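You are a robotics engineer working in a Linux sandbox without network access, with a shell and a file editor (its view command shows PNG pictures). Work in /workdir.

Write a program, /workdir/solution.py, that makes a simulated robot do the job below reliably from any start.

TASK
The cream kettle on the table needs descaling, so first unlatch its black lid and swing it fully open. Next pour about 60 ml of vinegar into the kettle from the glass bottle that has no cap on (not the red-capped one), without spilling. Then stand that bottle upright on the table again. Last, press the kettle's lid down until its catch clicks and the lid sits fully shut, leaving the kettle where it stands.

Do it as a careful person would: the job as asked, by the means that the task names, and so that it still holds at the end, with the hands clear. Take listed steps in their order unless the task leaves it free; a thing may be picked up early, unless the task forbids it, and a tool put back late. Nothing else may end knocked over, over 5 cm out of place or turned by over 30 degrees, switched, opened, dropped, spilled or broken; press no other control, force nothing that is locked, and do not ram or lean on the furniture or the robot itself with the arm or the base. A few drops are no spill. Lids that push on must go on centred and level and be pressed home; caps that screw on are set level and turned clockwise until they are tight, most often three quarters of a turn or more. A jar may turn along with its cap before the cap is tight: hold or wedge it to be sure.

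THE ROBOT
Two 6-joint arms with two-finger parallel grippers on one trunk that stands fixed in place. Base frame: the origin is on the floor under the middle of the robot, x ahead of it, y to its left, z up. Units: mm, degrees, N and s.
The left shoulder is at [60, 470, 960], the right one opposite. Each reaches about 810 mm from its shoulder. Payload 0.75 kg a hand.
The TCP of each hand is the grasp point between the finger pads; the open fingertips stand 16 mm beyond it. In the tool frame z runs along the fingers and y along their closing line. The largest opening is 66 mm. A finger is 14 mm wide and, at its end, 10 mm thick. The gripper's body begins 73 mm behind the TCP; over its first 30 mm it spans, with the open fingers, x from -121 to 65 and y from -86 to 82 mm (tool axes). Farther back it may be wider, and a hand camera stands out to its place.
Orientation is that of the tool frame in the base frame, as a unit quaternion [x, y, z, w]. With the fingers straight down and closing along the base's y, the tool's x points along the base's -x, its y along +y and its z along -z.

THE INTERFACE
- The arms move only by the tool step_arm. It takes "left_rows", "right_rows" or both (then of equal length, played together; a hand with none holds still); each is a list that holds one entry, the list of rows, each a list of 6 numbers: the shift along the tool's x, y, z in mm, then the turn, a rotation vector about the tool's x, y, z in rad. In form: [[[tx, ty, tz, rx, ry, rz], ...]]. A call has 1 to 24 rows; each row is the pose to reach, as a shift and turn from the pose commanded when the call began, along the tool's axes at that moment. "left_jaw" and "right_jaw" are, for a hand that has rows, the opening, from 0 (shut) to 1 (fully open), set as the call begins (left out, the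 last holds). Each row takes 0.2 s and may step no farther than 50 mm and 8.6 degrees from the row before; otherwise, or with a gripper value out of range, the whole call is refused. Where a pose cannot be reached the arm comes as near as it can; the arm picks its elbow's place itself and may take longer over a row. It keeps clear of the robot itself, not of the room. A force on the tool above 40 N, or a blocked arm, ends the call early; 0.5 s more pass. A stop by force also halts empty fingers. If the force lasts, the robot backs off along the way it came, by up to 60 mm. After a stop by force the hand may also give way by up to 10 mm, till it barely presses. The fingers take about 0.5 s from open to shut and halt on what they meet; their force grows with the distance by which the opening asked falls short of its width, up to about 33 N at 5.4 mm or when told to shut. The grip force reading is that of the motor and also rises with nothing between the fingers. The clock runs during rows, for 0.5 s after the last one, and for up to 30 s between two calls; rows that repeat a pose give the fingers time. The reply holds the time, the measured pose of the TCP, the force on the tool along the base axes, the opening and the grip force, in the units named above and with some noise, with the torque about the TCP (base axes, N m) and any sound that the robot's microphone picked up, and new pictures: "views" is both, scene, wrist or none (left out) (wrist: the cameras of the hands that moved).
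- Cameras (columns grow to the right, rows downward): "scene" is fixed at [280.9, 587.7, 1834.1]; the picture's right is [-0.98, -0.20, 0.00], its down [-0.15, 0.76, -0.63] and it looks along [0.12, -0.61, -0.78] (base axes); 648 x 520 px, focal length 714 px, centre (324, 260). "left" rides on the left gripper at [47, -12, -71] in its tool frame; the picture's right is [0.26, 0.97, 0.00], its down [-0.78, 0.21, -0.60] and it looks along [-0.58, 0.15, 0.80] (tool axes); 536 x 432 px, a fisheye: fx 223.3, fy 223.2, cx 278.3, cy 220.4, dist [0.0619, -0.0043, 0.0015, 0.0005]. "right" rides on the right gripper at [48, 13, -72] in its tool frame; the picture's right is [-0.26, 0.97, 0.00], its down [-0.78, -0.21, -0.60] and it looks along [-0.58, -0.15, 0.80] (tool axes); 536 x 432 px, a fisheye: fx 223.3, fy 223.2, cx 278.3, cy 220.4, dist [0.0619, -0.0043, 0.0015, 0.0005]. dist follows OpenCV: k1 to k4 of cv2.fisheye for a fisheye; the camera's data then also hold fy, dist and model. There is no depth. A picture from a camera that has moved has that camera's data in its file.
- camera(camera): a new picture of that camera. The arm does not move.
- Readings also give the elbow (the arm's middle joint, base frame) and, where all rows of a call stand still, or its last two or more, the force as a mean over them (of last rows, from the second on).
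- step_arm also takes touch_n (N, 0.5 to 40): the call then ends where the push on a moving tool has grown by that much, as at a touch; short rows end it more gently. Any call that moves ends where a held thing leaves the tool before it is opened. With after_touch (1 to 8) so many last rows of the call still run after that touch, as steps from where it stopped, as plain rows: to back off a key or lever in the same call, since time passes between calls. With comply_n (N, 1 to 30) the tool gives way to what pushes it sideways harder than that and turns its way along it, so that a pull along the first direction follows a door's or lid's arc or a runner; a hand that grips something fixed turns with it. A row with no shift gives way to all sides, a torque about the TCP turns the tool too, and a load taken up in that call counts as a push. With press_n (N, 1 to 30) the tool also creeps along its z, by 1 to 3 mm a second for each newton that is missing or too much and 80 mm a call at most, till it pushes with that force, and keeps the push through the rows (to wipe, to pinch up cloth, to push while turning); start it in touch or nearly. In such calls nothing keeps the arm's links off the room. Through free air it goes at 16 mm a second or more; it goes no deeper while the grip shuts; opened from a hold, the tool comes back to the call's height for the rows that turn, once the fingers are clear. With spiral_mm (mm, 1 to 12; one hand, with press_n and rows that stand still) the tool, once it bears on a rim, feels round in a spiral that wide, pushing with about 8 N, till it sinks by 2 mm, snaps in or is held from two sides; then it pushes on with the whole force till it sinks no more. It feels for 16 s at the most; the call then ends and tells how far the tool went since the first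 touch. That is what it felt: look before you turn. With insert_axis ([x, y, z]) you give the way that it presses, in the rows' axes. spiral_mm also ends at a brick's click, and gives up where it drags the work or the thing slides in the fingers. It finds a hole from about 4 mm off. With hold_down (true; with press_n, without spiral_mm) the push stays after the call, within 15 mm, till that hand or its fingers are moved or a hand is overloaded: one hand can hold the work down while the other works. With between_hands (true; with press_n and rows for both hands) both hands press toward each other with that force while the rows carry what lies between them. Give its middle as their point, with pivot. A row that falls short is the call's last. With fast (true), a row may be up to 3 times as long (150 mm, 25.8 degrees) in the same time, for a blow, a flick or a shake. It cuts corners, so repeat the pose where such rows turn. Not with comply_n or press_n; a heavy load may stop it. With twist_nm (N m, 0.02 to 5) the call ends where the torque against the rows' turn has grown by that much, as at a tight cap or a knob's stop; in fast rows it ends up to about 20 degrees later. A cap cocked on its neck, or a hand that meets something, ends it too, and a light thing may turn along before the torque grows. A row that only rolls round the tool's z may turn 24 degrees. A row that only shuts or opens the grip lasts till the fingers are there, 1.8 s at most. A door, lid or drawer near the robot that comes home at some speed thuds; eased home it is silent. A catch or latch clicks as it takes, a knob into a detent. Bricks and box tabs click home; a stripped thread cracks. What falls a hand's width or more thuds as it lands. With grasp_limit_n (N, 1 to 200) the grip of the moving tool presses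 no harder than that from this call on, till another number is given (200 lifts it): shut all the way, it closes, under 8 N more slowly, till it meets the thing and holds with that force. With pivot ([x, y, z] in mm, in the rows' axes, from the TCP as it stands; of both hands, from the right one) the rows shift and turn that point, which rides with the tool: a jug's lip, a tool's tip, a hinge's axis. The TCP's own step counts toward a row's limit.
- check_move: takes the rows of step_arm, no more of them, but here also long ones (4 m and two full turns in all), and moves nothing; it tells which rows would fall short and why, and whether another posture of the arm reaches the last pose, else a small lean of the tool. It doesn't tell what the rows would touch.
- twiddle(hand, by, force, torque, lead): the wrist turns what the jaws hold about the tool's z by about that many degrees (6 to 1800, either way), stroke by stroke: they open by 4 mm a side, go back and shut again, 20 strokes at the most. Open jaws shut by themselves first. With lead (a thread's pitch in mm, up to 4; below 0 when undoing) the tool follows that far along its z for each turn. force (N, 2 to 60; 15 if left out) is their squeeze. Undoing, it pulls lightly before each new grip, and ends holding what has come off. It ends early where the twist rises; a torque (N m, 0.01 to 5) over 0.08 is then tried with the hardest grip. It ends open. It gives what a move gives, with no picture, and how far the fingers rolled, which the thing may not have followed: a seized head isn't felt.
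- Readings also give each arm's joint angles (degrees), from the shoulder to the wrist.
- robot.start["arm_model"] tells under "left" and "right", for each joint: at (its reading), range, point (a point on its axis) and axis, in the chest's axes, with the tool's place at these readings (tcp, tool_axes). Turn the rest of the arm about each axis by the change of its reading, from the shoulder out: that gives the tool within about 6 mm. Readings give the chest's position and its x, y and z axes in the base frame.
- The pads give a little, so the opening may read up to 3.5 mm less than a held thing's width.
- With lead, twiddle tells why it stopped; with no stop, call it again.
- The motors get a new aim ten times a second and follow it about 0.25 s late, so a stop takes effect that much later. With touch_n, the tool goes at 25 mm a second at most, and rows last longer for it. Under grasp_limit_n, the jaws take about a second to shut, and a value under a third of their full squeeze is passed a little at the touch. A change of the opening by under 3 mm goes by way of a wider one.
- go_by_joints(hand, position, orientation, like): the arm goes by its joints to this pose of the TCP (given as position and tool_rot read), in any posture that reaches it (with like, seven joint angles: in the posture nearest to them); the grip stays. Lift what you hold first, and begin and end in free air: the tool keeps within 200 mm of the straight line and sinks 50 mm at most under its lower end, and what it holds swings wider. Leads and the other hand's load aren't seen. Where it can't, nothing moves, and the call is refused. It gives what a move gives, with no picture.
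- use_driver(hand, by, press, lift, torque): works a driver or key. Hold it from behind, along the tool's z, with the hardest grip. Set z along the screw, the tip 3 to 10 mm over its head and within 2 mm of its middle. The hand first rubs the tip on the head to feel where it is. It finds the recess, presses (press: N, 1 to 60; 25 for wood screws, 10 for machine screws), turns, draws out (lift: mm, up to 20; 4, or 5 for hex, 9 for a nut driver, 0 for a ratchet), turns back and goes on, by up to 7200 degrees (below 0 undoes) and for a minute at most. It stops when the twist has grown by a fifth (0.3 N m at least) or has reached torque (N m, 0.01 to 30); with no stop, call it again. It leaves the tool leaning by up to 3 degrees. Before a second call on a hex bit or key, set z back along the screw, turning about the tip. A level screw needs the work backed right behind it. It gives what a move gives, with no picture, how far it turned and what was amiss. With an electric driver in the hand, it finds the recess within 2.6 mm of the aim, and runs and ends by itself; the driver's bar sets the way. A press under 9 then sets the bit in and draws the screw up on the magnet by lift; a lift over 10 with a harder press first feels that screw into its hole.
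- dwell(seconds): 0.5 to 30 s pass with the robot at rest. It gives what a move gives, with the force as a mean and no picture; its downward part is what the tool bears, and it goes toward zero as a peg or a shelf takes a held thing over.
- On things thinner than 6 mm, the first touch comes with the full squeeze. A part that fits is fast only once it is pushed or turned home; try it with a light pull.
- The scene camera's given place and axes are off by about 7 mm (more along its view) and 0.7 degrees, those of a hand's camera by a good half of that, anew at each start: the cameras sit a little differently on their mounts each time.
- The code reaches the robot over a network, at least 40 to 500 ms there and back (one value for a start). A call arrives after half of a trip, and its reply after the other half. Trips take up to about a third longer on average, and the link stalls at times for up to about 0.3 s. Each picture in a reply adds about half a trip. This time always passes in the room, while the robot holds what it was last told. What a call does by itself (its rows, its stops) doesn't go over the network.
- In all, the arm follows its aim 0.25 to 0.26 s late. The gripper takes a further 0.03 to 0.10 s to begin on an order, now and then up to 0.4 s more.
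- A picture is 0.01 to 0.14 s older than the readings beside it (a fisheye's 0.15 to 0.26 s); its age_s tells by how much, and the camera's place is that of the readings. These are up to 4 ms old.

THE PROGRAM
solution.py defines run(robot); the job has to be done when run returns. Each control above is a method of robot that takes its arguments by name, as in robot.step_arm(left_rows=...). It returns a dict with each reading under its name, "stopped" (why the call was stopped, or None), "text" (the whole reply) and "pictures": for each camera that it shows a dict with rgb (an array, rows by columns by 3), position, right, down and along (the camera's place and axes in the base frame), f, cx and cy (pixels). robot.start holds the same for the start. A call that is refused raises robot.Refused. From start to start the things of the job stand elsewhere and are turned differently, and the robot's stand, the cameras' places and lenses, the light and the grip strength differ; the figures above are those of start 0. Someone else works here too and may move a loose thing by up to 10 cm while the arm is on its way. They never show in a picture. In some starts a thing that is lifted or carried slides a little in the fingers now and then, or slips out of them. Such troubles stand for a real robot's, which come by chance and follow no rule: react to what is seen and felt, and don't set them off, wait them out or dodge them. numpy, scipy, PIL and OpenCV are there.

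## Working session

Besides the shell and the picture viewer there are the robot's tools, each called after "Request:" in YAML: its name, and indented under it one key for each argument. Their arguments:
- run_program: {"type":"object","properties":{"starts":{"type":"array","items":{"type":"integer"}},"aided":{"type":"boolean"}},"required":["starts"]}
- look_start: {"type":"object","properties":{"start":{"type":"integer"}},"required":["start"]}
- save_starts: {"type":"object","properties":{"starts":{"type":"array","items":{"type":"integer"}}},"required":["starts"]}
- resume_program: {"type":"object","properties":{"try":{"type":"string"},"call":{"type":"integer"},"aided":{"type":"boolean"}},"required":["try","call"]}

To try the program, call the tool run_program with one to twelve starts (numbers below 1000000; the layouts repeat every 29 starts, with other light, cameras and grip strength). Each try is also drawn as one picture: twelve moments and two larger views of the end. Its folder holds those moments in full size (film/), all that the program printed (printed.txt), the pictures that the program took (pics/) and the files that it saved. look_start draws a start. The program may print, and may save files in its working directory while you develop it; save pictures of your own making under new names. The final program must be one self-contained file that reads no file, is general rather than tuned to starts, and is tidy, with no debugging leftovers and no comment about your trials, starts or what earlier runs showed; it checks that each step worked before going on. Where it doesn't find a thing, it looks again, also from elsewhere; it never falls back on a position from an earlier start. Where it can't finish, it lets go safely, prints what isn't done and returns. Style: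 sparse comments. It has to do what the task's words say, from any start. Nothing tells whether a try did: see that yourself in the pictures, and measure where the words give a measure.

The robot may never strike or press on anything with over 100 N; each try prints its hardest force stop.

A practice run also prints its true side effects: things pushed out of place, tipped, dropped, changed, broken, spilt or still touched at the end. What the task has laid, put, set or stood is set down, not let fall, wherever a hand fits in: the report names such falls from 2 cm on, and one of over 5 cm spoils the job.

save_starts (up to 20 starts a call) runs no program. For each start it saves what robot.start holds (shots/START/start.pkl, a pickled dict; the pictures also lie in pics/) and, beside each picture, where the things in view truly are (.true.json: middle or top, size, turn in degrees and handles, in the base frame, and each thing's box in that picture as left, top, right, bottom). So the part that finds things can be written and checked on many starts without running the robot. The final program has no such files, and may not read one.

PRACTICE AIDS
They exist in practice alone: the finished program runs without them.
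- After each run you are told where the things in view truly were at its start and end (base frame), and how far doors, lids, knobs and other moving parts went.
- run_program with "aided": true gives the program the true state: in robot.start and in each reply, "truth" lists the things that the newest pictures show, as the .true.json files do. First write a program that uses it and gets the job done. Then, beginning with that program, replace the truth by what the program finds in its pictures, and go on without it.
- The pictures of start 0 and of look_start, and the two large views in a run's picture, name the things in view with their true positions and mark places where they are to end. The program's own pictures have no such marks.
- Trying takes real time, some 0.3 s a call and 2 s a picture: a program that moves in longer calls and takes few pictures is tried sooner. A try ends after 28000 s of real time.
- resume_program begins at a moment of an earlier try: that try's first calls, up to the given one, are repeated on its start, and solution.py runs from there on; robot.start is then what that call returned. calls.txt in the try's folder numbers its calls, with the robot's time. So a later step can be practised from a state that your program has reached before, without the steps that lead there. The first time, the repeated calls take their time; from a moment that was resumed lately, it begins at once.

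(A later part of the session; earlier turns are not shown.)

```bash
cd /workdir && cat > work/p.sh <<'E'
#!/bin/bash
# compact view of a run's print-out
grep -v " run \(left\|right\) " /workdir/runs/$1*/printed.txt | grep -v "^#.*GAUGE\|AIMED\| truth " | sed -e 's/share [0-9.]* //; s/  */ /g; s/\.0,/,/g; s/\.0\]/]/g; s/-0\. /0 /g; s/0\. /0 /g' | cut -c1-${2:-200}
E
chmod +x work/p.sh; work/p.sh 010 260
```

```text
#1 0s STEP locate
#2 0s FIT locate Kettle merit 0.65 support 99 x [-0.1 -2. -6.5 -0.2 0.3 -0.2 -0.1 0.2 0 0 ] setting -0.0 lid -0.0 [375, 137, 918] 81.0 0 [455, -178, 911] 0
#2 0s FIT locate Bottle merit 0.76 support 85 x [-0.2 -0.1 -0.8 0 0.1 -0.1 -0.6 -0.1 0 -1. ] setting 81.0 lid -0.0 [375, 137, 918] 81.0 0 [455, -178, 911] 0
#2 0s STEP open_lid
#2 0s lid plan 3.933357037188798 left (130, 90, 180)
#4 26s FIT sight Kettle merit 0.57 support 56 x [ -5.5 2.4 4.4 -3.5 -0.7 0.1 -11.9 -13.6 -0.2 0 ] setting 0.0 lid -0.0 [375, 137, 918] 81.0 0 [455, -178, 911] 0
#6 30s FIT track Kettle merit 0.47 support 48 x [ 0.7 -1.6 -1.7 0 -0.8 -0.3 0 0 0 0 ] setting 0.0 lid -0.0 [375, 137, 918] 81.0 0 [455, -178, 911] 0
#9 35s FIT track Kettle merit 0.46 support 46 x [ 0.6 -1.9 0.5 -0.1 -0.1 0.2 0 0 0 0 ] setting 0.0 lid -0.0 [375, 137, 918] 81.0 0 [455, -178, 911] 0
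#12 40s FIT track Kettle merit 0.45 support 42 x [ 0.5 -1.2 0.6 -0.1 0.1 0.1 0 0 0 0 ] setting 0.0 lid -0.0 [375, 137, 918] 81.0 0 [455, -178, 911] 0
#15 45s FIT track Kettle merit 0.43 support 39 x [0 0.3 0 0 -0.1 0.3 0 0 0 0 ] setting 0.0 lid 0.2 [375, 137, 918] 81.0 0 [455, -178, 911] 0
#18 50s FIT track Kettle merit 0.48 support 28 x [ 0.5 1.5 2. 0.6 0.6 0.3 0 0 0 0.7] setting 12.8 lid 12.3 [375, 137, 918] 81.0 0 [455, -178, 911] 0
#21 55s FIT track Kettle merit 0.41 support 23 x [ 0.9 1.1 1.8 0.5 1. 0.4 0 0 0 -0.5] setting 24.5 lid 23.0 [375, 137, 918] 81.0 0 [455, -178, 911] 0
#24 60s FIT track Kettle merit 0.35 support 21 x [ 2.1 1.1 2. 0.3 0.2 0.3 0 0 0 -0.2] setting 36.5 lid 34.3 [375, 137, 918] 81.0 0 [455, -178, 911] 0
#27 66s FIT track Kettle merit 0.39 support 26 x [ 2.3 0.1 3.2 -0.5 0.2 0.1 0 0 0 -0.8] setting 47.8 lid 46.2 [374, 137, 918] 81.0 0 [455, -178, 911] 0
#30 71s FIT track Kettle merit 0.37 support 29 x [ 2.4 -0.7 2.6 0.4 0.6 0.1 0 0 0 -0.7] setting 59.2 lid 58.7 [374, 137, 918] 81.0 0 [455, -178, 911] 0
#33 76s FIT track Kettle merit 0.31 support 25 x [ 1.8 -1.8 1.6 0.5 0.1 0.2 0 0 0 -0.3] setting 71.1 lid 70.7 [374, 137, 918] 81.0 0 [455, -178, 911] 0
#39 86s FIT after Kettle merit 0.31 support 34 x [ 3.5 -0.9 1.7 -0.5 1.7 0.6 0 0 0 1.3] setting 83.3 lid 81.7 [375, 139, 918] 83.0 0 [455, -178, 911] 0
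#40 94s STEP take_bottle
#43 101s FIT sight Bottle merit 0.34 support 39 x [-2.6 5. -8.7 -1. 1.9 -2.7 29.3 2.5 0 0 ] setting 82.0 lid 81.7 [375, 139, 918] 83.0 0 [455, -178, 911] 0
#45 105s FIT track Bottle merit 0.35 support 29 x [ 1.2 -4.1 4.1 1. 0.9 -1.3 0 0 0 0 ] setting 82.0 lid 81.7 [375, 139, 918] 83.0 0 [455, -178, 911] 0
#47 107s FIT track Bottle merit 0.29 support 24 x [ 7.5 -0.7 2.7 0.2 1.7 -0.8 0 0 0 0 ] setting 82.0 lid 81.7 [375, 139, 918] 83.0 0 [455, -178, 911] 0
#50 111s FIT track Bottle merit 0.27 support 20 x [-1.9 -1.9 2.2 0.1 -0.7 0 0 0 0 0 ] setting 82.0 lid 81.7 [375, 139, 918] 83.0 0 [455, -178, 911] 0
#52 114s FIT track Bottle merit 0.25 support 19 x [ 0.6 -1.8 5.7 0.4 0.5 -2.2 0 0 0 0 ] setting 82.0 lid 81.7 [375, 139, 918] 83.0 0 [455, -178, 912] 0
#59 123s FIT track Bottle merit 0.28 support 21 x [-1.6 -4.2 6. -0.4 0.5 1.7 0 0 0 0 ] setting 82.0 lid 81.7 [375, 139, 918] 83.0 0 [451, -173, 912] 3
#60 127s STEP pour
#64 139s FIT load Bottle merit 0.31 support 22 x [-4.2 0.2 0.1 0 0.6 0.4 0 0 0 0 ] setting 82.0 lid 81.7 [375, 139, 918] 83.0 0 [367, -165, 967] 9
#64 139s slid 4.304637876378956 0.6756517093969787
#65 139s FIT gauge Bottle merit 0.25 support 26 x [ 34.4 18. -14.5 -1.7 -0.7 0 0 0 0 0.3] setting 74.3 lid 81.7 [375, 139, 918] 83.0 0 [367, -165, 967] 9
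#66 139s pour plan 12.38734885805604 (140, -105, 260) 0.9906779659612572
#68 153s FIT sight Kettle merit 0.54 support 87 x [ 8.2 1.3 7.6 -2.1 1.7 3.1 -4.5 -2.1 1.1 0 ] setting 82.0 lid 81.7 [375, 139, 918] 83.0 0 [367, -166, 969] 9
#70 161s FIT aim Kettle merit 0.55 support 88 x [ 0.4 -0.5 -0.2 -0.1 -0.1 -0.1 0 0 0 0 ] setting 82.0 lid 81.7 [375, 139, 918] 83.0 0 [263, -20, 1098] 14
#70 161s FIT aim Bottle merit 0.24 support 12 x [ 4.4 2.2 -1.3 0 -0.9 0 0 0 0 0 ] setting -1.0 lid 81.7 [375, 139, 918] 83.0 0 [263, -20, 1098] 14
#73 169s FIT aim Kettle merit 0.56 support 90 x [ 0.5 -0.4 -0.1 -0.1 -0.1 0 0 0 0 0 ] setting 82.0 lid 81.7 [375, 139, 918] 83.0 0 [280, 6, 1080] 54
#73 169s FIT aim Bottle merit 0.40 support 29 x [ 1.4 0.9 7.1 0.1 1.3 0 0 0 0 0 ] setting -1.0 lid 81.7 [375, 139, 918] 83.0 0 [280, 6, 1080] 54
#77 179s POURING 84.5 {'name': 'vinegar bottle', 'centre': [290, 17, 1082], 'size': [58, 58, 183], 'yaw': -13, 'tilt': 80, 'foot_top_z': [1029, 1135]} {'name': 'kettle', 'centre': [375, 139, 918], 'size': [219, 156, 196], 'yaw': 83, 'tilt': 0, 'foot_top_z': [8
#84 203s FIT load Bottle merit 0.29 support 20 x [-3. 0.1 1.9 0 1.1 0.2 0 0 0 0 ] setting 74.3 lid 81.7 [375, 139, 918] 83.0 0 [370, -169, 963] 9
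#84 203s slid 3.6267108537924435 1.0923198390099105
#85 203s FIT gauge Bottle merit 0.30 support 34 x [25.8 41.9 -3.8 5.1 -3.3 0 0 0 0 -3.1] setting 63.2 lid 81.7 [375, 139, 918] 83.0 0 [370, -169, 963] 9
#86 203s POURS [(84.5, np.float64(25.474597765100143))]
#86 203s STEP pour
#88 212s FIT sight Kettle merit 0.53 support 85 x [ 9.2 0 7.3 -2.2 1.6 3. 0.5 -0.7 0.3 0 ] setting 82.0 lid 81.7 [375, 139, 918] 83.0 0 [370, -170, 962] 9
#90 220s FIT aim Kettle merit 0.55 support 87 x [-0.2 -0.6 0.3 -0.1 0 -0.1 0 0 0 0 ] setting 82.0 lid 81.7 [375, 139, 918] 83.0 0 [265, -18, 1092] 12
#90 220s FIT aim Bottle merit 0.22 support 12 x [ 6.3 -6.4 -4.6 0.2 -0.2 0 0 0 0 0 ] setting -1.0 lid 81.7 [375, 139, 918] 83.0 0 [265, -18, 1092] 12
#93 228s FIT aim Kettle merit 0.55 support 87 x [ 0.2 -0.6 0.1 -0.1 -0.1 0 0 0 0 0 ] setting 82.0 lid 81.7 [375, 139, 918] 83.0 0 [291, 9, 1076] 55
#93 228s FIT aim Bottle merit 0.45 support 35 x [ 2. 10.7 8.1 1.7 0.1 0 0 0 0 0 ] setting -1.0 lid 81.7 [375, 139, 918] 83.0 0 [291, 9, 1076] 55
#97 238s POURING 86.226270111745 {'name': 'vinegar bottle', 'centre': [291, 25, 1083], 'size': [58, 58, 183], 'yaw': -19, 'tilt': 82, 'foot_top_z': [1035, 1131]} {'name': 'kettle', 'centre': [375, 139, 918], 'size': [219, 156, 196], 'yaw': 83, 'tilt': 0, 'foot
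#104 262s FIT load Bottle merit 0.31 support 21 x [ 0.4 -0.1 0.8 0 -1.1 0.1 0 0 0 0 ] setting 63.2 lid 81.7 [375, 139, 918] 83.0 0 [369, -169, 963] 9
#104 262s slid 1.18913005376494 1.057037096055722
#105 262s FIT gauge Bottle merit 0.33 support 34 x [26.8 42.4 -8.7 2.8 -2.1 0 0 0 0 -3.1] setting 60.0 lid 81.7 [375, 139, 918] 83.0 0 [369, -169, 962] 9
#106 262s POURS [(84.5, np.float64(25.474597765100143)), (np.float64(86.226270111745), np.float64(32.66206741072253))]
#106 262s STEP pour
#108 272s FIT sight Kettle merit 0.54 support 86 x [ 8.5 -0.1 7.1 -2.2 1.6 2.9 0 0.3 0.1 0 ] setting 82.0 lid 81.7 [375, 139, 918] 83.0 0 [369, -169, 961] 9
#115 293s POURING 87.61088549636038 {'name': 'vinegar bottle', 'centre': [291, 24, 1083], 'size': [58, 58, 183], 'yaw': -23, 'tilt': 84, 'foot_top_z': [1037, 1129]} {'name': 'kettle', 'centre': [375, 139, 918], 'size': [219, 156, 196], 'yaw': 83, 'tilt': 0, 'f
#122 317s FIT load Bottle merit 0.31 support 21 x [-0.2 0.1 -0.2 0 0.3 0.1 0 0 0 0 ] setting 60.0 lid 81.8 [375, 139, 918] 83.0 0 [368, -169, 963] 9
#122 317s slid 0.41044867650715333 0.3692784736259503
#123 317s FIT gauge Bottle merit 0.29 support 29 x [25.8 42.8 -9.6 1.2 -1.7 0 0 0 0 -1.7] setting 58.3 lid 81.8 [375, 139, 918] 83.0 0 [368, -170, 963] 9
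#124 317s POURS [(84.5, np.float64(25.474597765100143)), (np.float64(86.226270111745), np.float64(32.66206741072253)), (np.float64(87.61088549636038), np.float64(36.49609142716776))]
#124 317s STEP pour
#126 327s FIT sight Kettle merit 0.53 support 86 x [ 8.7 -0.2 7.3 -2.3 1.7 2.9 0.2 0.3 0.1 0 ] setting 82.0 lid 81.8 [375, 139, 918] 83.0 0 [368, -170, 962] 9
#133 348s POURING 88.99550088097577 {'name': 'vinegar bottle', 'centre': [291, 25, 1082], 'size': [58, 58, 183], 'yaw': -28, 'tilt': 83, 'foot_top_z': [1034, 1130]} {'name': 'kettle', 'centre': [375, 139, 918], 'size': [219, 156, 196], 'yaw': 83, 'tilt': 0, 'f
#140 373s FIT load Bottle merit 0.24 support 17 x [-1.4 -0.2 -1.6 -0.3 2. 1. 0 0 0 0 ] setting 58.3 lid 81.8 [375, 139, 918] 83.0 0 [371, -167, 962] 9
#140 373s slid 2.770811219443876 2.2202140905162935
#141 373s FIT gauge Bottle merit 0.28 support 28 x [ 23. 40.9 -14.9 -1.4 2.2 0 0 0 0 0.9] setting 59.3 lid 81.8 [375, 139, 918] 83.0 0 [371, -168, 962] 9
#142 373s POURS [(84.5, np.float64(25.474597765100143)), (np.float64(86.226270111745), np.float64(32.66206741072253)), (np.float64(87.61088549636038), np.float64(36.49609142716776)), (np.float64(88.99550088097577), np.float64(34.3960763399098))]
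#142 373s STEP pour
#144 382s FIT sight Kettle merit 0.54 support 88 x [ 9.2 -0.3 7.3 -2.3 1.5 3. 1.1 -0.2 0.1 0 ] setting 82.0 lid 81.8 [375, 139, 918] 83.0 0 [371, -168, 961] 9
#146 390s FIT aim Kettle merit 0.55 support 88 x [ 0 -0.2 0.3 0 0 0.1 0 0 0 0 ] setting 82.0 lid 81.8 [375, 139, 918] 83.0 0 [262, -18, 1090] 7
#146 390s FIT aim Bottle merit 0.32 support 18 x [ 5.2 -12. -2.7 2.3 1.6 0 0 0 0 0 ] setting -1.0 lid 81.8 [375, 139, 918] 83.0 0 [262, -18, 1090] 7
#149 397s FIT aim Kettle merit 0.55 support 88 x [ 0 -0.4 0.4 0 0 0 0 0 0 0 ] setting 82.0 lid 81.8 [375, 139, 918] 83.0 0 [298, 6, 1079] 56
#149 397s FIT aim Bottle merit 0.42 support 33 x [-1. 9.4 9.2 2.2 -0.9 0 0 0 0 0 ] setting -1.0 lid 81.8 [375, 139, 918] 83.0 0 [298, 6, 1079] 56
#154 410s POURING 90.38011626559116 {'name': 'vinegar bottle', 'centre': [300, 22, 1086], 'size': [58, 58, 183], 'yaw': -43, 'tilt': 88, 'foot_top_z': [1046, 1125]} {'name': 'kettle', 'centre': [375, 139, 918], 'size': [219, 156, 196], 'yaw': 83, 'tilt': 0, 'f
#161 434s FIT load Bottle merit 0.22 support 25 x [ 7.3 -0.2 10 -0.5 9.6 1.3 0 0 0 0 ] setting 59.3 lid 81.8 [375, 139, 918] 83.0 0 [370, -168, 961] 10
#161 434s slid 9.58377560041644 9.692987725329973
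#162 434s FIT gauge Bottle merit 0.31 support 29 x [ 20.2 25.3 -16.9 5.4 -2.3 0 0 0 0 -1.1] setting 50.2 lid 81.8 [375, 139, 918] 83.0 0 [370, -169, 961] 10
#163 434s POURS [(84.5, np.float64(25.474597765100143)), (np.float64(86.226270111745), np.float64(32.66206741072253)), (np.float64(87.61088549636038), np.float64(36.49609142716776)), (np.float64(88.99550088097577), np.float64(34.3960763399098)), (np.float64(90
#163 434s STEP pour
#165 444s FIT sight Kettle merit 0.54 support 87 x [ 8. 0 7.4 -2.3 1.8 2.8 -1.4 1.1 0 0 ] setting 82.0 lid 81.8 [375, 139, 918] 83.0 0 [370, -169, 960] 10
#167 452s FIT aim Kettle merit 0.54 support 86 x [ 1.1 -0.7 -0.6 0 -0.2 0.1 0 0 0 0 ] setting 82.0 lid 81.8 [375, 139, 918] 83.0 0 [262, -17, 1089] 8
#167 452s FIT aim Bottle merit 0.30 support 17 x [ 5.8 -10.2 5.7 0.5 0.1 0 0 0 0 0 ] setting -1.0 lid 81.8 [375, 139, 918] 83.0 0 [262, -17, 1089] 8
#170 461s FIT aim Kettle merit 0.55 support 87 x [ 0.8 -0.5 0 -0.1 -0.1 0 0 0 0 0 ] setting 82.0 lid 81.8 [375, 139, 918] 83.0 0 [289, 12, 1087] 58
#170 461s FIT aim Bottle merit 0.42 support 31 x [10.7 12. 12.8 2. -0.4 0 0 0 0 0 ] setting -1.0 lid 81.8 [375, 139, 918] 83.0 0 [289, 12, 1087] 58
Trouble: the right arm cannot follow its path
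#172 470s STEP locate
#173 470s FIT locate Kettle merit 0.54 support 82 x [-0.8 -2.4 -9.2 -0.2 0.2 -0.2 -0.5 0.1 -0.1 0 ] setting -0.0 lid 81.8 [375, 139, 918] 83.0 0 [290, 12, 1087] 58
#173 470s STEP stand_bottle
Trouble: no free way for the right arm
#173 470s STEP locate
#174 470s FIT locate Kettle merit 0.54 support 82 x [-0.9 -2.2 -9.1 -0.2 0.2 -0.2 -0.6 0 -0.1 0 ] setting -0.0 lid 81.8 [375, 139, 918] 83.0 0 [290, 13, 1086] 58
#174 470s STEP stand_bottle
Trouble: no free way for the right arm
```

View /workdir/runs/010_start9/fits1.jpg

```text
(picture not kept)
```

View /workdir/runs/010_start9/fits0.jpg

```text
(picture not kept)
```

```bash
cd /workdir && ls runs/010_start9/pics | grep right.png | head -8 && python3 -c "
import cv2, numpy as np
def c(f,b,sc): 
    im=cv2.imread(f)[b[1]:b[3],b[0]:b[2]][::-1,::-1].astype(np.float32)
    im=cv2.resize(im,None,fx=sc,fy=sc,interpolation=cv2.INTER_CUBIC)
    return np.clip(255*(np.clip(im,0,255)/255)**2.0,0,255).astype(np.uint8)
d='runs/010_start9/pics/'
import glob
fs=sorted(glob.glob(d+'*right.png'))[1:4]; print(fs)
cv2.imwrite('work/m0.png',np.hstack([c(f,(150,0,400,380),2.6) for f in fs]))
"
```

```text
000_right.png
054_right.png
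056_right.png
059_right.png
062_right.png
065_right.png
073_right.png
080_right.png
['runs/010_start9/pics/054_right.png', 'runs/010_start9/pics/056_right.png', 'runs/010_start9/pics/059_right.png']
```

View /workdir/work/m0.png

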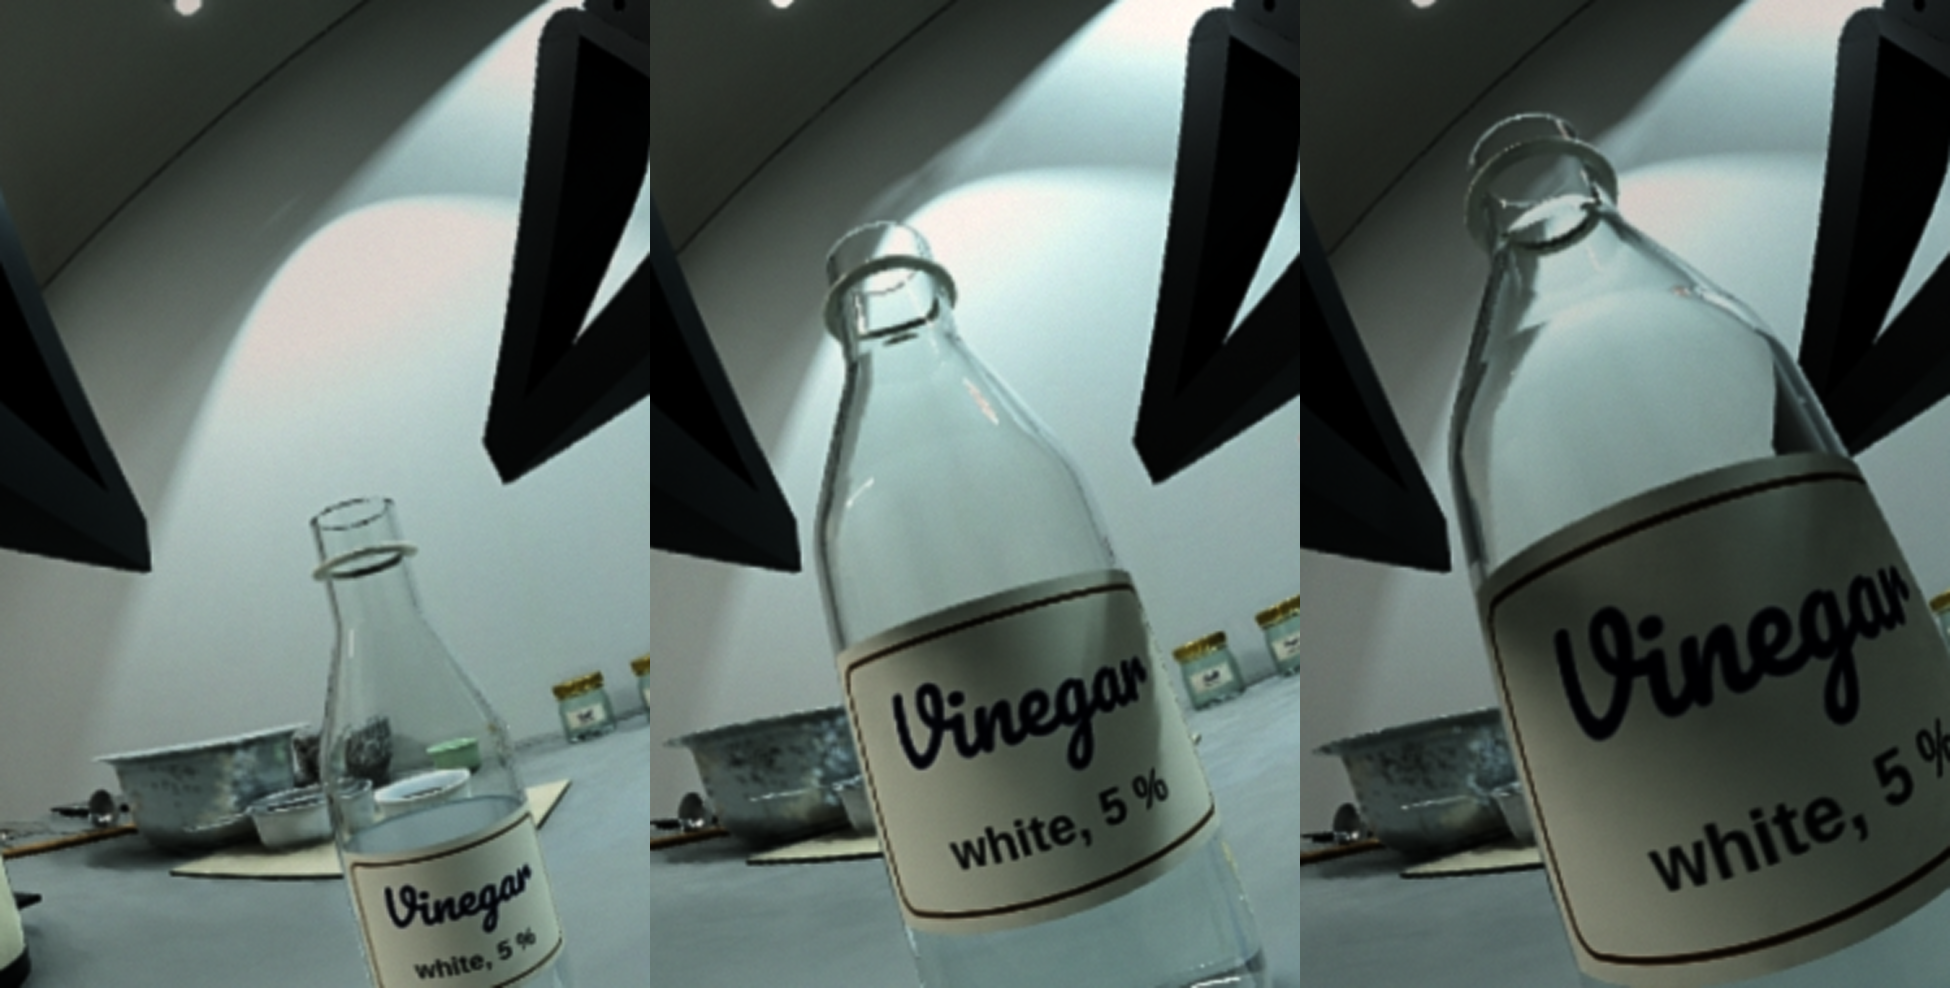

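```bash
cd /workdir; ls; wc -l src/*.py work/*.py; cat src/a_geom.py src/b_vision.py
```

```text
__pycache__
pics
runs
shots
solution.py
src
start0
work
   155 src/a_geom.py
   247 src/b_vision.py
   161 src/c_shapes.py
    37 src/d_find.py
    78 src/e_arm.py
    96 src/f_world.py
   207 src/g_plan.py
   384 src/h_job.py
   118 work/base.py
    35 work/bundle.py
    40 work/cal_f.py
    56 work/cal_f2.py
    35 work/cal_f3.py
    31 work/cal_f4.py
    57 work/cal_k.py
    50 work/dev.py
    29 work/e1.py
    36 work/e2.py
    37 work/e3.py
    25 work/e4.py
    45 work/e5.py
    52 work/e6.py
   139 work/edge.py
    57 work/kin.py
    76 work/kmodel.py
    13 work/mont.py
    60 work/solid.py
    16 work/summ.py
    26 work/t_hand.py
    11 work/t_lay.py
    11 work/t_lens.py
    37 work/t_lid.py
    13 work/t_plan.py
    21 work/t_plan2.py
    29 work/t_pour.py
    31 work/u2.py
    40 work/util.py
    34 work/view.py
  2625 total
import copy
import math

import cv2
import numpy as np
from scipy.spatial.distance import cdist
from scipy.spatial.transform import Rotation

X, Y, UP = np.eye(3)


# ---- Geometry ----

def norm(v):
    v = np.asarray(v, float)
    return v / np.maximum(np.linalg.norm(v, axis=-1, keepdims=True), 1e-9)


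def turn(axis, deg):
    return cv2.Rodrigues(norm(axis) * math.radians(deg))[0]


def rotvec(R):
    return Rotation.from_matrix(R).as_rotvec()


def pose(R=np.eye(3), p=(0, 0, 0)):
    T = np.eye(4)
    T[:3, :3], T[:3, 3] = R, p
    return T


def shift(*p):
    return pose(p=p)


def nudge(x):
    return pose(cv2.Rodrigues(np.radians(x[3:6]))[0], x[:3])


def inv(T):
    return pose(T[:3, :3].T, -T[:3, :3].T @ T[:3, 3])


def apply(T, points):
    return np.asarray(points, float) @ T[:3, :3].T + T[:3, 3]


def heading(deg):
    return turn(UP, deg)[:, 0]


def bearing(v):
    return math.degrees(math.atan2(v[1], v[0]))


def gap(A, B):
    return np.linalg.norm(A[:3, 3] - B[:3, 3]), math.degrees(np.linalg.norm(rotvec(A[:3, :3].T @ B[:3, :3])))


def line(A, B, mm=30.0, deg=6.0):
    d, a = gap(A, B)
    n, w = max(1, math.ceil(max(d / mm, a / deg))), rotvec(A[:3, :3].T @ B[:3, :3])
    return [pose(A[:3, :3] @ cv2.Rodrigues(w * s)[0], A[:3, 3] + s * (B[:3, 3] - A[:3, 3]))
            for s in np.arange(1, n + 1) / n]


def spaced(points, n):
    """n points along a polyline, with their tangents."""
    points = np.asarray(points, float)
    s = np.r_[0, np.cumsum(np.linalg.norm(np.diff(points, axis=0), axis=1))]
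    t, h = (np.arange(n) + 0.5) / n * s[-1], s[-1] / n / 2
    before, here, after = (np.column_stack([np.interp(t + d, s, c) for c in points.T]) for d in (-h, 0, h))
    return here, norm(after - before)


def circle(r, z, n, lo=0.0, hi=360.0):
    """Points, tangents and outward directions of a level arc."""
    a = np.radians(lo + (np.arange(n) + 0.5) / n * (hi - lo))
    out = np.column_stack([np.cos(a), np.sin(a), 0 * a])
    return out * r + UP * z, np.cross(UP, out), out


def to_revolved(P, profile):
    """Signed distance to a solid of revolution given as (z, r) pairs."""
    r, z = np.hypot(P[..., 0], P[..., 1]), P[..., 2]
    side = r - np.interp(z, profile[:, 0], profile[:, 1])
    ends = np.maximum(profile[0, 0] - z, z - profile[-1, 0])
    return np.hypot(np.maximum(side, 0), np.maximum(ends, 0)) + np.minimum(np.maximum(side, ends), 0)


def to_polyline(P, corners):
    corners, best = np.asarray(corners, float), np.inf
    for a, b in zip(corners, corners[1:]):
        s = np.clip((P - a) @ (b - a) / ((b - a) @ (b - a)), 0, 1)
        best = np.minimum(best, ((P - a - s[..., None] * (b - a)) ** 2).sum(-1))
    return np.sqrt(best)


# ---- The arms' kinematics ----

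SHOULDER = {'left': np.array([60.0, 470.0, 960.0]), 'right': np.array([60.0, -470.0, 960.0])}
UPPER, FORE, HAND = (60.0, 300.0), 300.0, 200.0
LOW = np.array([-175, -104, 2, -175, -105, -175.0])
HIGH = np.array([175, 70, 178, 175, 126, 175.0])
SIGNS = {'left': np.array([-1, 1, 1, -1, 1, -1.0]), 'right': np.ones(6)}
LEVEL = turn(Y, 90)


def tool_axes(azimuth, dip, roll=0.0):
    """Fingers point along the azimuth, dipped below the horizon; unrolled, the camera is underneath."""
    return turn(UP, azimuth) @ turn(Y, dip) @ LEVEL @ turn(UP, roll)


def forward(side, q):
    """Tool pose, elbow and wrist for six joint angles."""
    R = turn(UP, q[0]) @ turn(Y, q[1])
    elbow = SHOULDER[side] + R @ [UPPER[0], 0, UPPER[1]]
    R = R @ turn(Y, q[2] - 90)
    wrist = elbow + R[:, 0] * FORE
    R = R @ turn(X, q[3]) @ turn(Y, q[4]) @ turn(X, q[5])
    return pose(R @ LEVEL, wrist + R[:, 0] * HAND), elbow, wrist


def postures(side, T, spare=0.0):
    """The joint angles, elbow up and that far within their ranges, that reach a tool pose."""
    w = T[:3, 3] - HAND * T[:3, 2] - SHOULDER[side]
    out, d, upper = math.hypot(w[0], w[1]), np.linalg.norm(w), math.hypot(*UPPER)
    if not 60 < d < upper + FORE - 0.5:
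        return []
    lean = math.degrees(math.atan2(*UPPER))
    a0 = bearing(w)
    a1 = math.degrees(math.atan2(out, w[2]) - math.acos((upper ** 2 + d * d - FORE ** 2) / (2 * upper * d))) - lean
    a2 = 180 - math.degrees(math.acos((upper ** 2 + FORE ** 2 - d * d) / (2 * upper * FORE))) + lean
    M = (turn(UP, a0) @ turn(Y, a1 + a2 - 90)).T @ T[:3, :3] @ LEVEL.T
    found = []
    for s in (1, -1):
        wrist = np.degrees([math.atan2(s * M[1, 0], -s * M[2, 0]), s * math.acos(min(max(M[0, 0], -1), 1)),
                            math.atan2(s * M[0, 1], s * M[0, 2])])
        q = np.array([a0, a1, a2, *wrist])
        if np.all(q > LOW + spare) and np.all(q < HIGH - spare):
            found.append(q)
    return found


def follow(side, path, q, spare=0.0, jump=40.0):
    """Joint angles along a path of poses, or None where the arm cannot follow it smoothly."""
    qs = []
    for T in path:
        options = [o for o in postures(side, T, spare) if np.abs(o - q).max() < jump]
        if not options:
            return None
        q = options[0]
        qs.append(q)
    return np.array(qs)


# ---- Fitting outlines to pictures ----

STEP, ANY, DARK, LIGHT = range(4)
KIND, WEIGHT = 12, 13


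def edges(P, along, bright=UP, kind=STEP, weight=1.0):
    """Outline rows: place, tangent, way to the brighter side, motion with the shape's setting, kind, weight."""
    rest = [np.broadcast_to(v, (len(P), n)) for v, n in ((along, 3), (bright, 3), (0, 3), (kind, 1), (weight, 1))]
    return np.hstack([P, *rest])


def moved(T, E):
    return np.hstack([apply(T, E[:, :3]), (E[:, 3:12].reshape(-1, 3) @ T[:3, :3].T).reshape(-1, 9), E[:, 12:]])


def flanks(profile, n, eye, **kw):
    """Both sides of a surface of revolution, given as (z, r) pairs, as seen from the eye."""
    zr, t = spaced(profile, n)
    z, r, nr, nz = zr[:, 0], zr[:, 1], t[:, 0], -t[:, 1]
    c = (r - nz * (eye[2] - z) / np.maximum(nr, 1e-6)) / max(math.hypot(eye[0], eye[1]), 1e-6)
    parts = []
    for s in (-1, 1):
        a = math.atan2(eye[1], eye[0]) + s * np.arccos(np.clip(c, -1, 1))
        out = np.column_stack([np.cos(a), np.sin(a), 0 * a])
        P, N = out * r[:, None] + UP * z[:, None], out * nr[:, None] + UP * nz[:, None]
        E = edges(P, norm(np.cross(N, eye - P)), N, **kw)
        E[:, WEIGHT] *= np.abs(c) < 0.98
        parts.append(E)
    return np.vstack(parts)


def tube(centres, along, radius, eye, **kw):
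    to_eye = eye - centres
    flat = to_eye - along * np.sum(to_eye * along, 1, keepdims=True)
    k = np.minimum(radius / np.linalg.norm(flat, axis=1, keepdims=True), 0.99)
    parts = []
    for s in (-1, 1):
        N = s * norm(np.cross(along, to_eye)) * np.sqrt(1 - k * k) + norm(flat) * k
        E = edges(centres + radius * N, along, N, **kw)
        E[:, WEIGHT] *= np.linalg.norm(flat, axis=1) > 0.3 * np.linalg.norm(to_eye, axis=1)
        parts.append(E)
    return np.vstack(parts)


def sample(image, uv):
    uv = uv.astype(np.float32)
    return cv2.remap(image, uv[..., 0], uv[..., 1], cv2.INTER_LINEAR, borderMode=cv2.BORDER_REPLICATE)


def clearness(response, level, contrast):
    c = np.maximum(response, 0) / ((level + 30) * contrast)
    return c * c / (1 + c * c)


class View:
    """One picture and its lens. The camera sits at body @ mount; body is the hand, or the scene camera itself."""

    def __init__(self, pic, body=None, mount=np.eye(4)):
        self.rgb = np.asarray(pic['rgb'])[..., :3].astype(np.float32)
        self.smooth = cv2.GaussianBlur(self.rgb, (0, 0), 0.6)
        self.f, self.c = np.array([pic['f'], pic.get('fy', pic['f'])]), np.array([pic['cx'], pic['cy']])
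        self.dist = pic['dist'] if pic.get('model') == 'fisheye' else None
        if body is None:
            axes = np.column_stack([pic['right'], pic['down'], pic['along']])
            body = pose(Rotation.from_matrix(axes).as_matrix(), pic['position'])
        self.body, self.mount, self.maps = body, mount, {}
        self.usable = np.zeros(self.rgb.shape[:2], np.uint8)
        self.usable[4:-4, 4:-4] = 1

    def about(self, body, camera):
        """The same picture, with the camera at that pose and its errors reckoned about another body."""
        view = copy.copy(self)
        view.body, view.mount = body, inv(body) @ camera
        return view

    def pixels(self, P):
        """Pixels of points given in the camera's frame."""
        if self.dist is None:
            return P[..., :2] / np.maximum(P[..., 2:], 1.0) * self.f + self.c
        r = np.maximum(np.hypot(P[..., 0], P[..., 1]), 1e-9)
        t, k = np.arctan2(r, P[..., 2]), self.dist
        bent = t * (1 + t * t * (k[0] + t * t * (k[1] + t * t * (k[2] + t * t * k[3]))))
        return P[..., :2] * (bent / r)[..., None] * self.f + self.c

    def indices(self, uv):
        h, w = self.usable.shape
        return np.clip(uv[..., 1] + 0.5, 0, h - 1).astype(int), np.clip(uv[..., 0] + 0.5, 0, w - 1).astype(int)

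    def shows(self, uv):
        return self.usable[self.indices(uv)] > 0

    def project(self, E):
        """Pixels and unit normals (to the brighter side) of an outline given in the camera's frame."""
        uv = self.pixels(E[:, :3])
        t = norm(self.pixels(E[:, :3] + 0.5 * E[:, 3:6]) - uv)
        n = np.column_stack([t[:, 1], -t[:, 0]])
        side = np.sum((self.pixels(E[:, :3] + 0.5 * E[:, 6:9]) - uv) * n, 1)
        return uv, n * np.where(side < 0, -1, 1)[:, None]

    def nearest_edges(self, E, reach, contrast):
        """For each outline point: where the likeliest edge lies along its normal, and how clear it is."""
        uv, n = self.project(E)
        s = np.arange(-reach - 2, reach + 2.1, 0.5)
        across, t = uv[:, None] + s[:, None] * n[:, None], np.column_stack([-n[:, 1], n[:, 0]])
        p = sum(sample(self.smooth, across + k * t[:, None]) for k in (-1.5, 0, 1.5)) / 3
        odd, even = p[:, 5:-1] - p[:, 1:-5], 1.6 * (p[:, 3:-3] - (p[:, :-6] + p[:, 6:]) / 2)
        raw = np.choose(E[:, KIND, None].astype(int),
                        [odd.mean(2), np.sqrt((odd ** 2 + even ** 2).mean(2)), -even.mean(2), even.mean(2)])
        a, b, c = raw[:, :-2], raw[:, 1:-1], raw[:, 2:]
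        where = s[4:-4] + 0.25 * np.clip((a - c) / np.minimum(a - 2 * b + c, -1e-6), -1, 1)
        clear = clearness(b, p[:, 4:-4].mean(2), contrast) * ((b >= a) & (b > c))
        k, rows = (clear * np.exp(-1.5 * (where / reach) ** 2)).argmax(1), np.arange(len(E))
        return uv + where[rows, k, None] * n, n, clear[rows, k]

    def edge_maps(self, contrast, slack):
        """How clear an edge of each kind and of each of 16 directions lies within slack pixels."""
        if (contrast, slack) not in self.maps:
            g = cv2.GaussianBlur(self.rgb.mean(2), (0, 0), 1.0)
            gx, gy, gxx, gxy, gyy = (cv2.Sobel(g, -1, *d) / 4 for d in ((1, 0), (0, 1), (2, 0), (1, 1), (0, 2)))
            maps = np.zeros((4, 16) + g.shape, np.uint8)
            disc = cv2.getStructuringElement(cv2.MORPH_ELLIPSE, (2 * slack + 1,) * 2)
            for k in range(8):
                c, s = math.cos(k * math.pi / 8), math.sin(k * math.pi / 8)
                odd, aside = 1.3 * (gx * c + gy * s), 1.3 * np.abs(gy * c - gx * s)
                bend = 3 * (gxx * c * c + 2 * gxy * c * s + gyy * s * s)
                even = np.abs(bend) - np.abs(3 * (gxx + gyy) - bend)
                either = np.maximum(np.abs(odd) - aside, even)
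                for kind, slots, response in ((STEP, [k], odd - aside), (STEP, [k + 8], -odd - aside),
                                              (ANY, [k, k + 8], either), (DARK, [k, k + 8], even * (bend > 0)),
                                              (LIGHT, [k, k + 8], even * (bend < 0))):
                    clear = (255 * clearness(response, g, contrast)).astype(np.uint8)
                    maps[kind, slots] = cv2.blur(cv2.dilate(clear, disc), (3, 3))
            self.maps[contrast, slack] = maps
        return self.maps[contrast, slack]

    def merits(self, E, P, contrast, slack):
        """How well the outline E matches when its points are put at each of the placings P."""
        n = self.project(E)[1]
        slot = np.round(np.arctan2(n[:, 1], n[:, 0]) * 8 / math.pi).astype(int) % 16
        at = self.indices(self.pixels(P))
        w = self.usable[at] * E[:, WEIGHT]
        found = self.edge_maps(contrast, slack)[(E[:, KIND].astype(int), slot) + at] / 255
        return (found * w).sum(-1) / (0.6 * w.sum(-1) + 0.4 * E[:, WEIGHT].sum() + 1e-6)


class Fit:
    """A shape placed in a view. The unknowns: the error of the camera's body (6), the shape's slide and
    turn on the table (3) and its setting (1); spread says how far each may be off."""

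    def __init__(self, view, shape, place, setting, spread, x=(0,) * 10):
        self.view, self.shape, self.start, self.setting0 = view, shape, place, setting
        self.spread, self.x = np.maximum(spread, 1e-3), np.array(x, float)

    def placed(self, x):
        T = self.start @ pose(turn(UP, x[8]))
        T[:2, 3] += x[6:8]
        return T

    def in_body(self, x):
        return inv(self.view.body @ nudge(x)) @ self.placed(x)

    def in_camera(self, x):
        return inv(self.view.mount) @ self.in_body(x)

    place = property(lambda self: self.placed(self.x))
    held = property(lambda self: self.in_body(self.x))
    setting = property(lambda self: self.setting0 + self.x[9])

    def outline(self):
        T = self.in_camera(self.x)
        E = self.shape.outline(inv(T)[:3, 3], self.setting)
        return E[E[:, WEIGHT] > 0]

    def refine(self, reaches=(8, 6, 4, 3, 3)):
        view = self.view
        for reach in reaches:
            E, x0 = self.outline(), self.x.copy()
            seen = moved(self.in_camera(x0), E)
            weight = E[:, WEIGHT] * view.shows(view.pixels(seen[:, :3]))
            target, n, clear = view.nearest_edges(seen, reach, self.shape.contrast)

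            def misses(x):
                P = apply(self.in_camera(x), E[:, :3] + (x[9] - x0[9]) * E[:, 9:12])
                return np.sum((view.pixels(P) - target) * n, 1)

            r = misses(x0)
            J = np.column_stack([(misses(x0 + 0.01 * d) - r) / 0.01 for d in np.eye(10)])
            dx, prior = np.zeros(10), (0.6 + reach / 4) ** 2 / self.spread ** 2
            for scale in (reach / 2, reach / 3, reach / 4, reach / 5, reach / 5):
                w = weight * clear / (1 + ((r + J @ dx) / scale) ** 2)
                H = J.T @ (J * w[:, None]) + np.diag(prior)
                dx = -np.linalg.solve(H, J.T @ (w * r) + prior * x0)
            self.x = x0 + dx
        self.support = weight @ (clear * np.exp(-0.5 * (r + J @ dx) ** 2))
        self.share = self.support / (weight.sum() + 5)
        self.merit = self.support / (0.6 * weight.sum() + 0.4 * E[:, WEIGHT].sum() + 5) \
            - 0.002 * np.sum((self.x / self.spread) ** 2)
        self.covariance = np.linalg.inv(H) * (0.6 + reach / 4) ** 2
        return self

    def search(self, keep=4, tries=6000):
        """Draw placings within the spread, then refine the likeliest of them."""
        E, T = self.outline(), self.in_camera(self.x)
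        seen = moved(T, E)
        J = np.stack([(apply(self.in_camera(self.x + 0.01 * d), E[:, :3] + 0.01 * d[9] * E[:, 9:12]) - seen[:, :3]) * 100
                      for d in np.eye(10)])
        rng = np.random.default_rng(0)
        xs = rng.normal(size=(tries, 10)) * self.spread * 1.2
        seeds = np.zeros((1, 10))
        for slack, count, narrow in ((5, 40, 0.25), (3, 4 * keep, 0)):
            xs = np.vstack([xs, seeds])
            P = (seen[:, :3] + np.tensordot(xs, J, 1)).astype(np.float32)
            merit = self.view.merits(seen, P, self.shape.contrast, slack) - 0.002 * np.sum((xs / self.spread) ** 2, 1)
            seeds = xs[np.argsort(-merit)[:count]]
            xs = (seeds + rng.normal(size=(tries // 2 // count, count, 10)) * self.spread * narrow).reshape(-1, 10)
        chosen = []
        for x in seeds:
            uv = self.view.pixels(seen[:, :3] + np.tensordot(x, J, 1))
            if len(chosen) < keep and all(np.abs(uv - other).mean() > 2.5 for _, other in chosen):
                chosen.append((x, uv))
        fits = [Fit(self.view, self.shape, self.start, self.setting0, self.spread, self.x + x).refine((12, 8, 6, 4, 3, 3))
                for x in [x for x, _ in chosen] + [0]]
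        return max(fits, key=lambda fit: fit.merit)


def scan(view, shape, setting, low, high, height, step, slack, keep, yaw=0.0):
    """The likeliest places for a shape that stands at that height anywhere between two corners."""
    camera = inv(view.body @ view.mount)
    span = np.arange(-45, 45, step) + step / 2
    offsets = np.stack(np.meshgrid(span, span, [0]), -1).reshape(-1, 3)
    places, merits = [], []
    for x in np.arange(low[0] + 45, high[0] + 45, 90):
        for y in np.arange(low[1] + 45, high[1] + 45, 90):
            T = camera @ pose(turn(UP, yaw), [x, y, height])
            if view.shows(view.pixels(apply(T, [[0, 0, 0], [0, 0, 100], [0, 0, 200]]))).any():
                E = shape.outline(inv(T)[:3, 3], setting)
                E = moved(T, E[E[:, WEIGHT] > 0])
                merits += list(view.merits(E, E[:, :3] + (offsets @ camera[:3, :3].T)[:, None], shape.contrast, slack))
                places += list(offsets + [x, y, height])
    places, merits, best = np.array(places), np.array(merits), []
    while len(best) < keep and len(merits) and merits.max() > 0:
        best.append((places[merits.argmax()], merits.max()))
        merits[np.linalg.norm(places - best[-1][0], axis=1) < 25] = 0
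    return best
```

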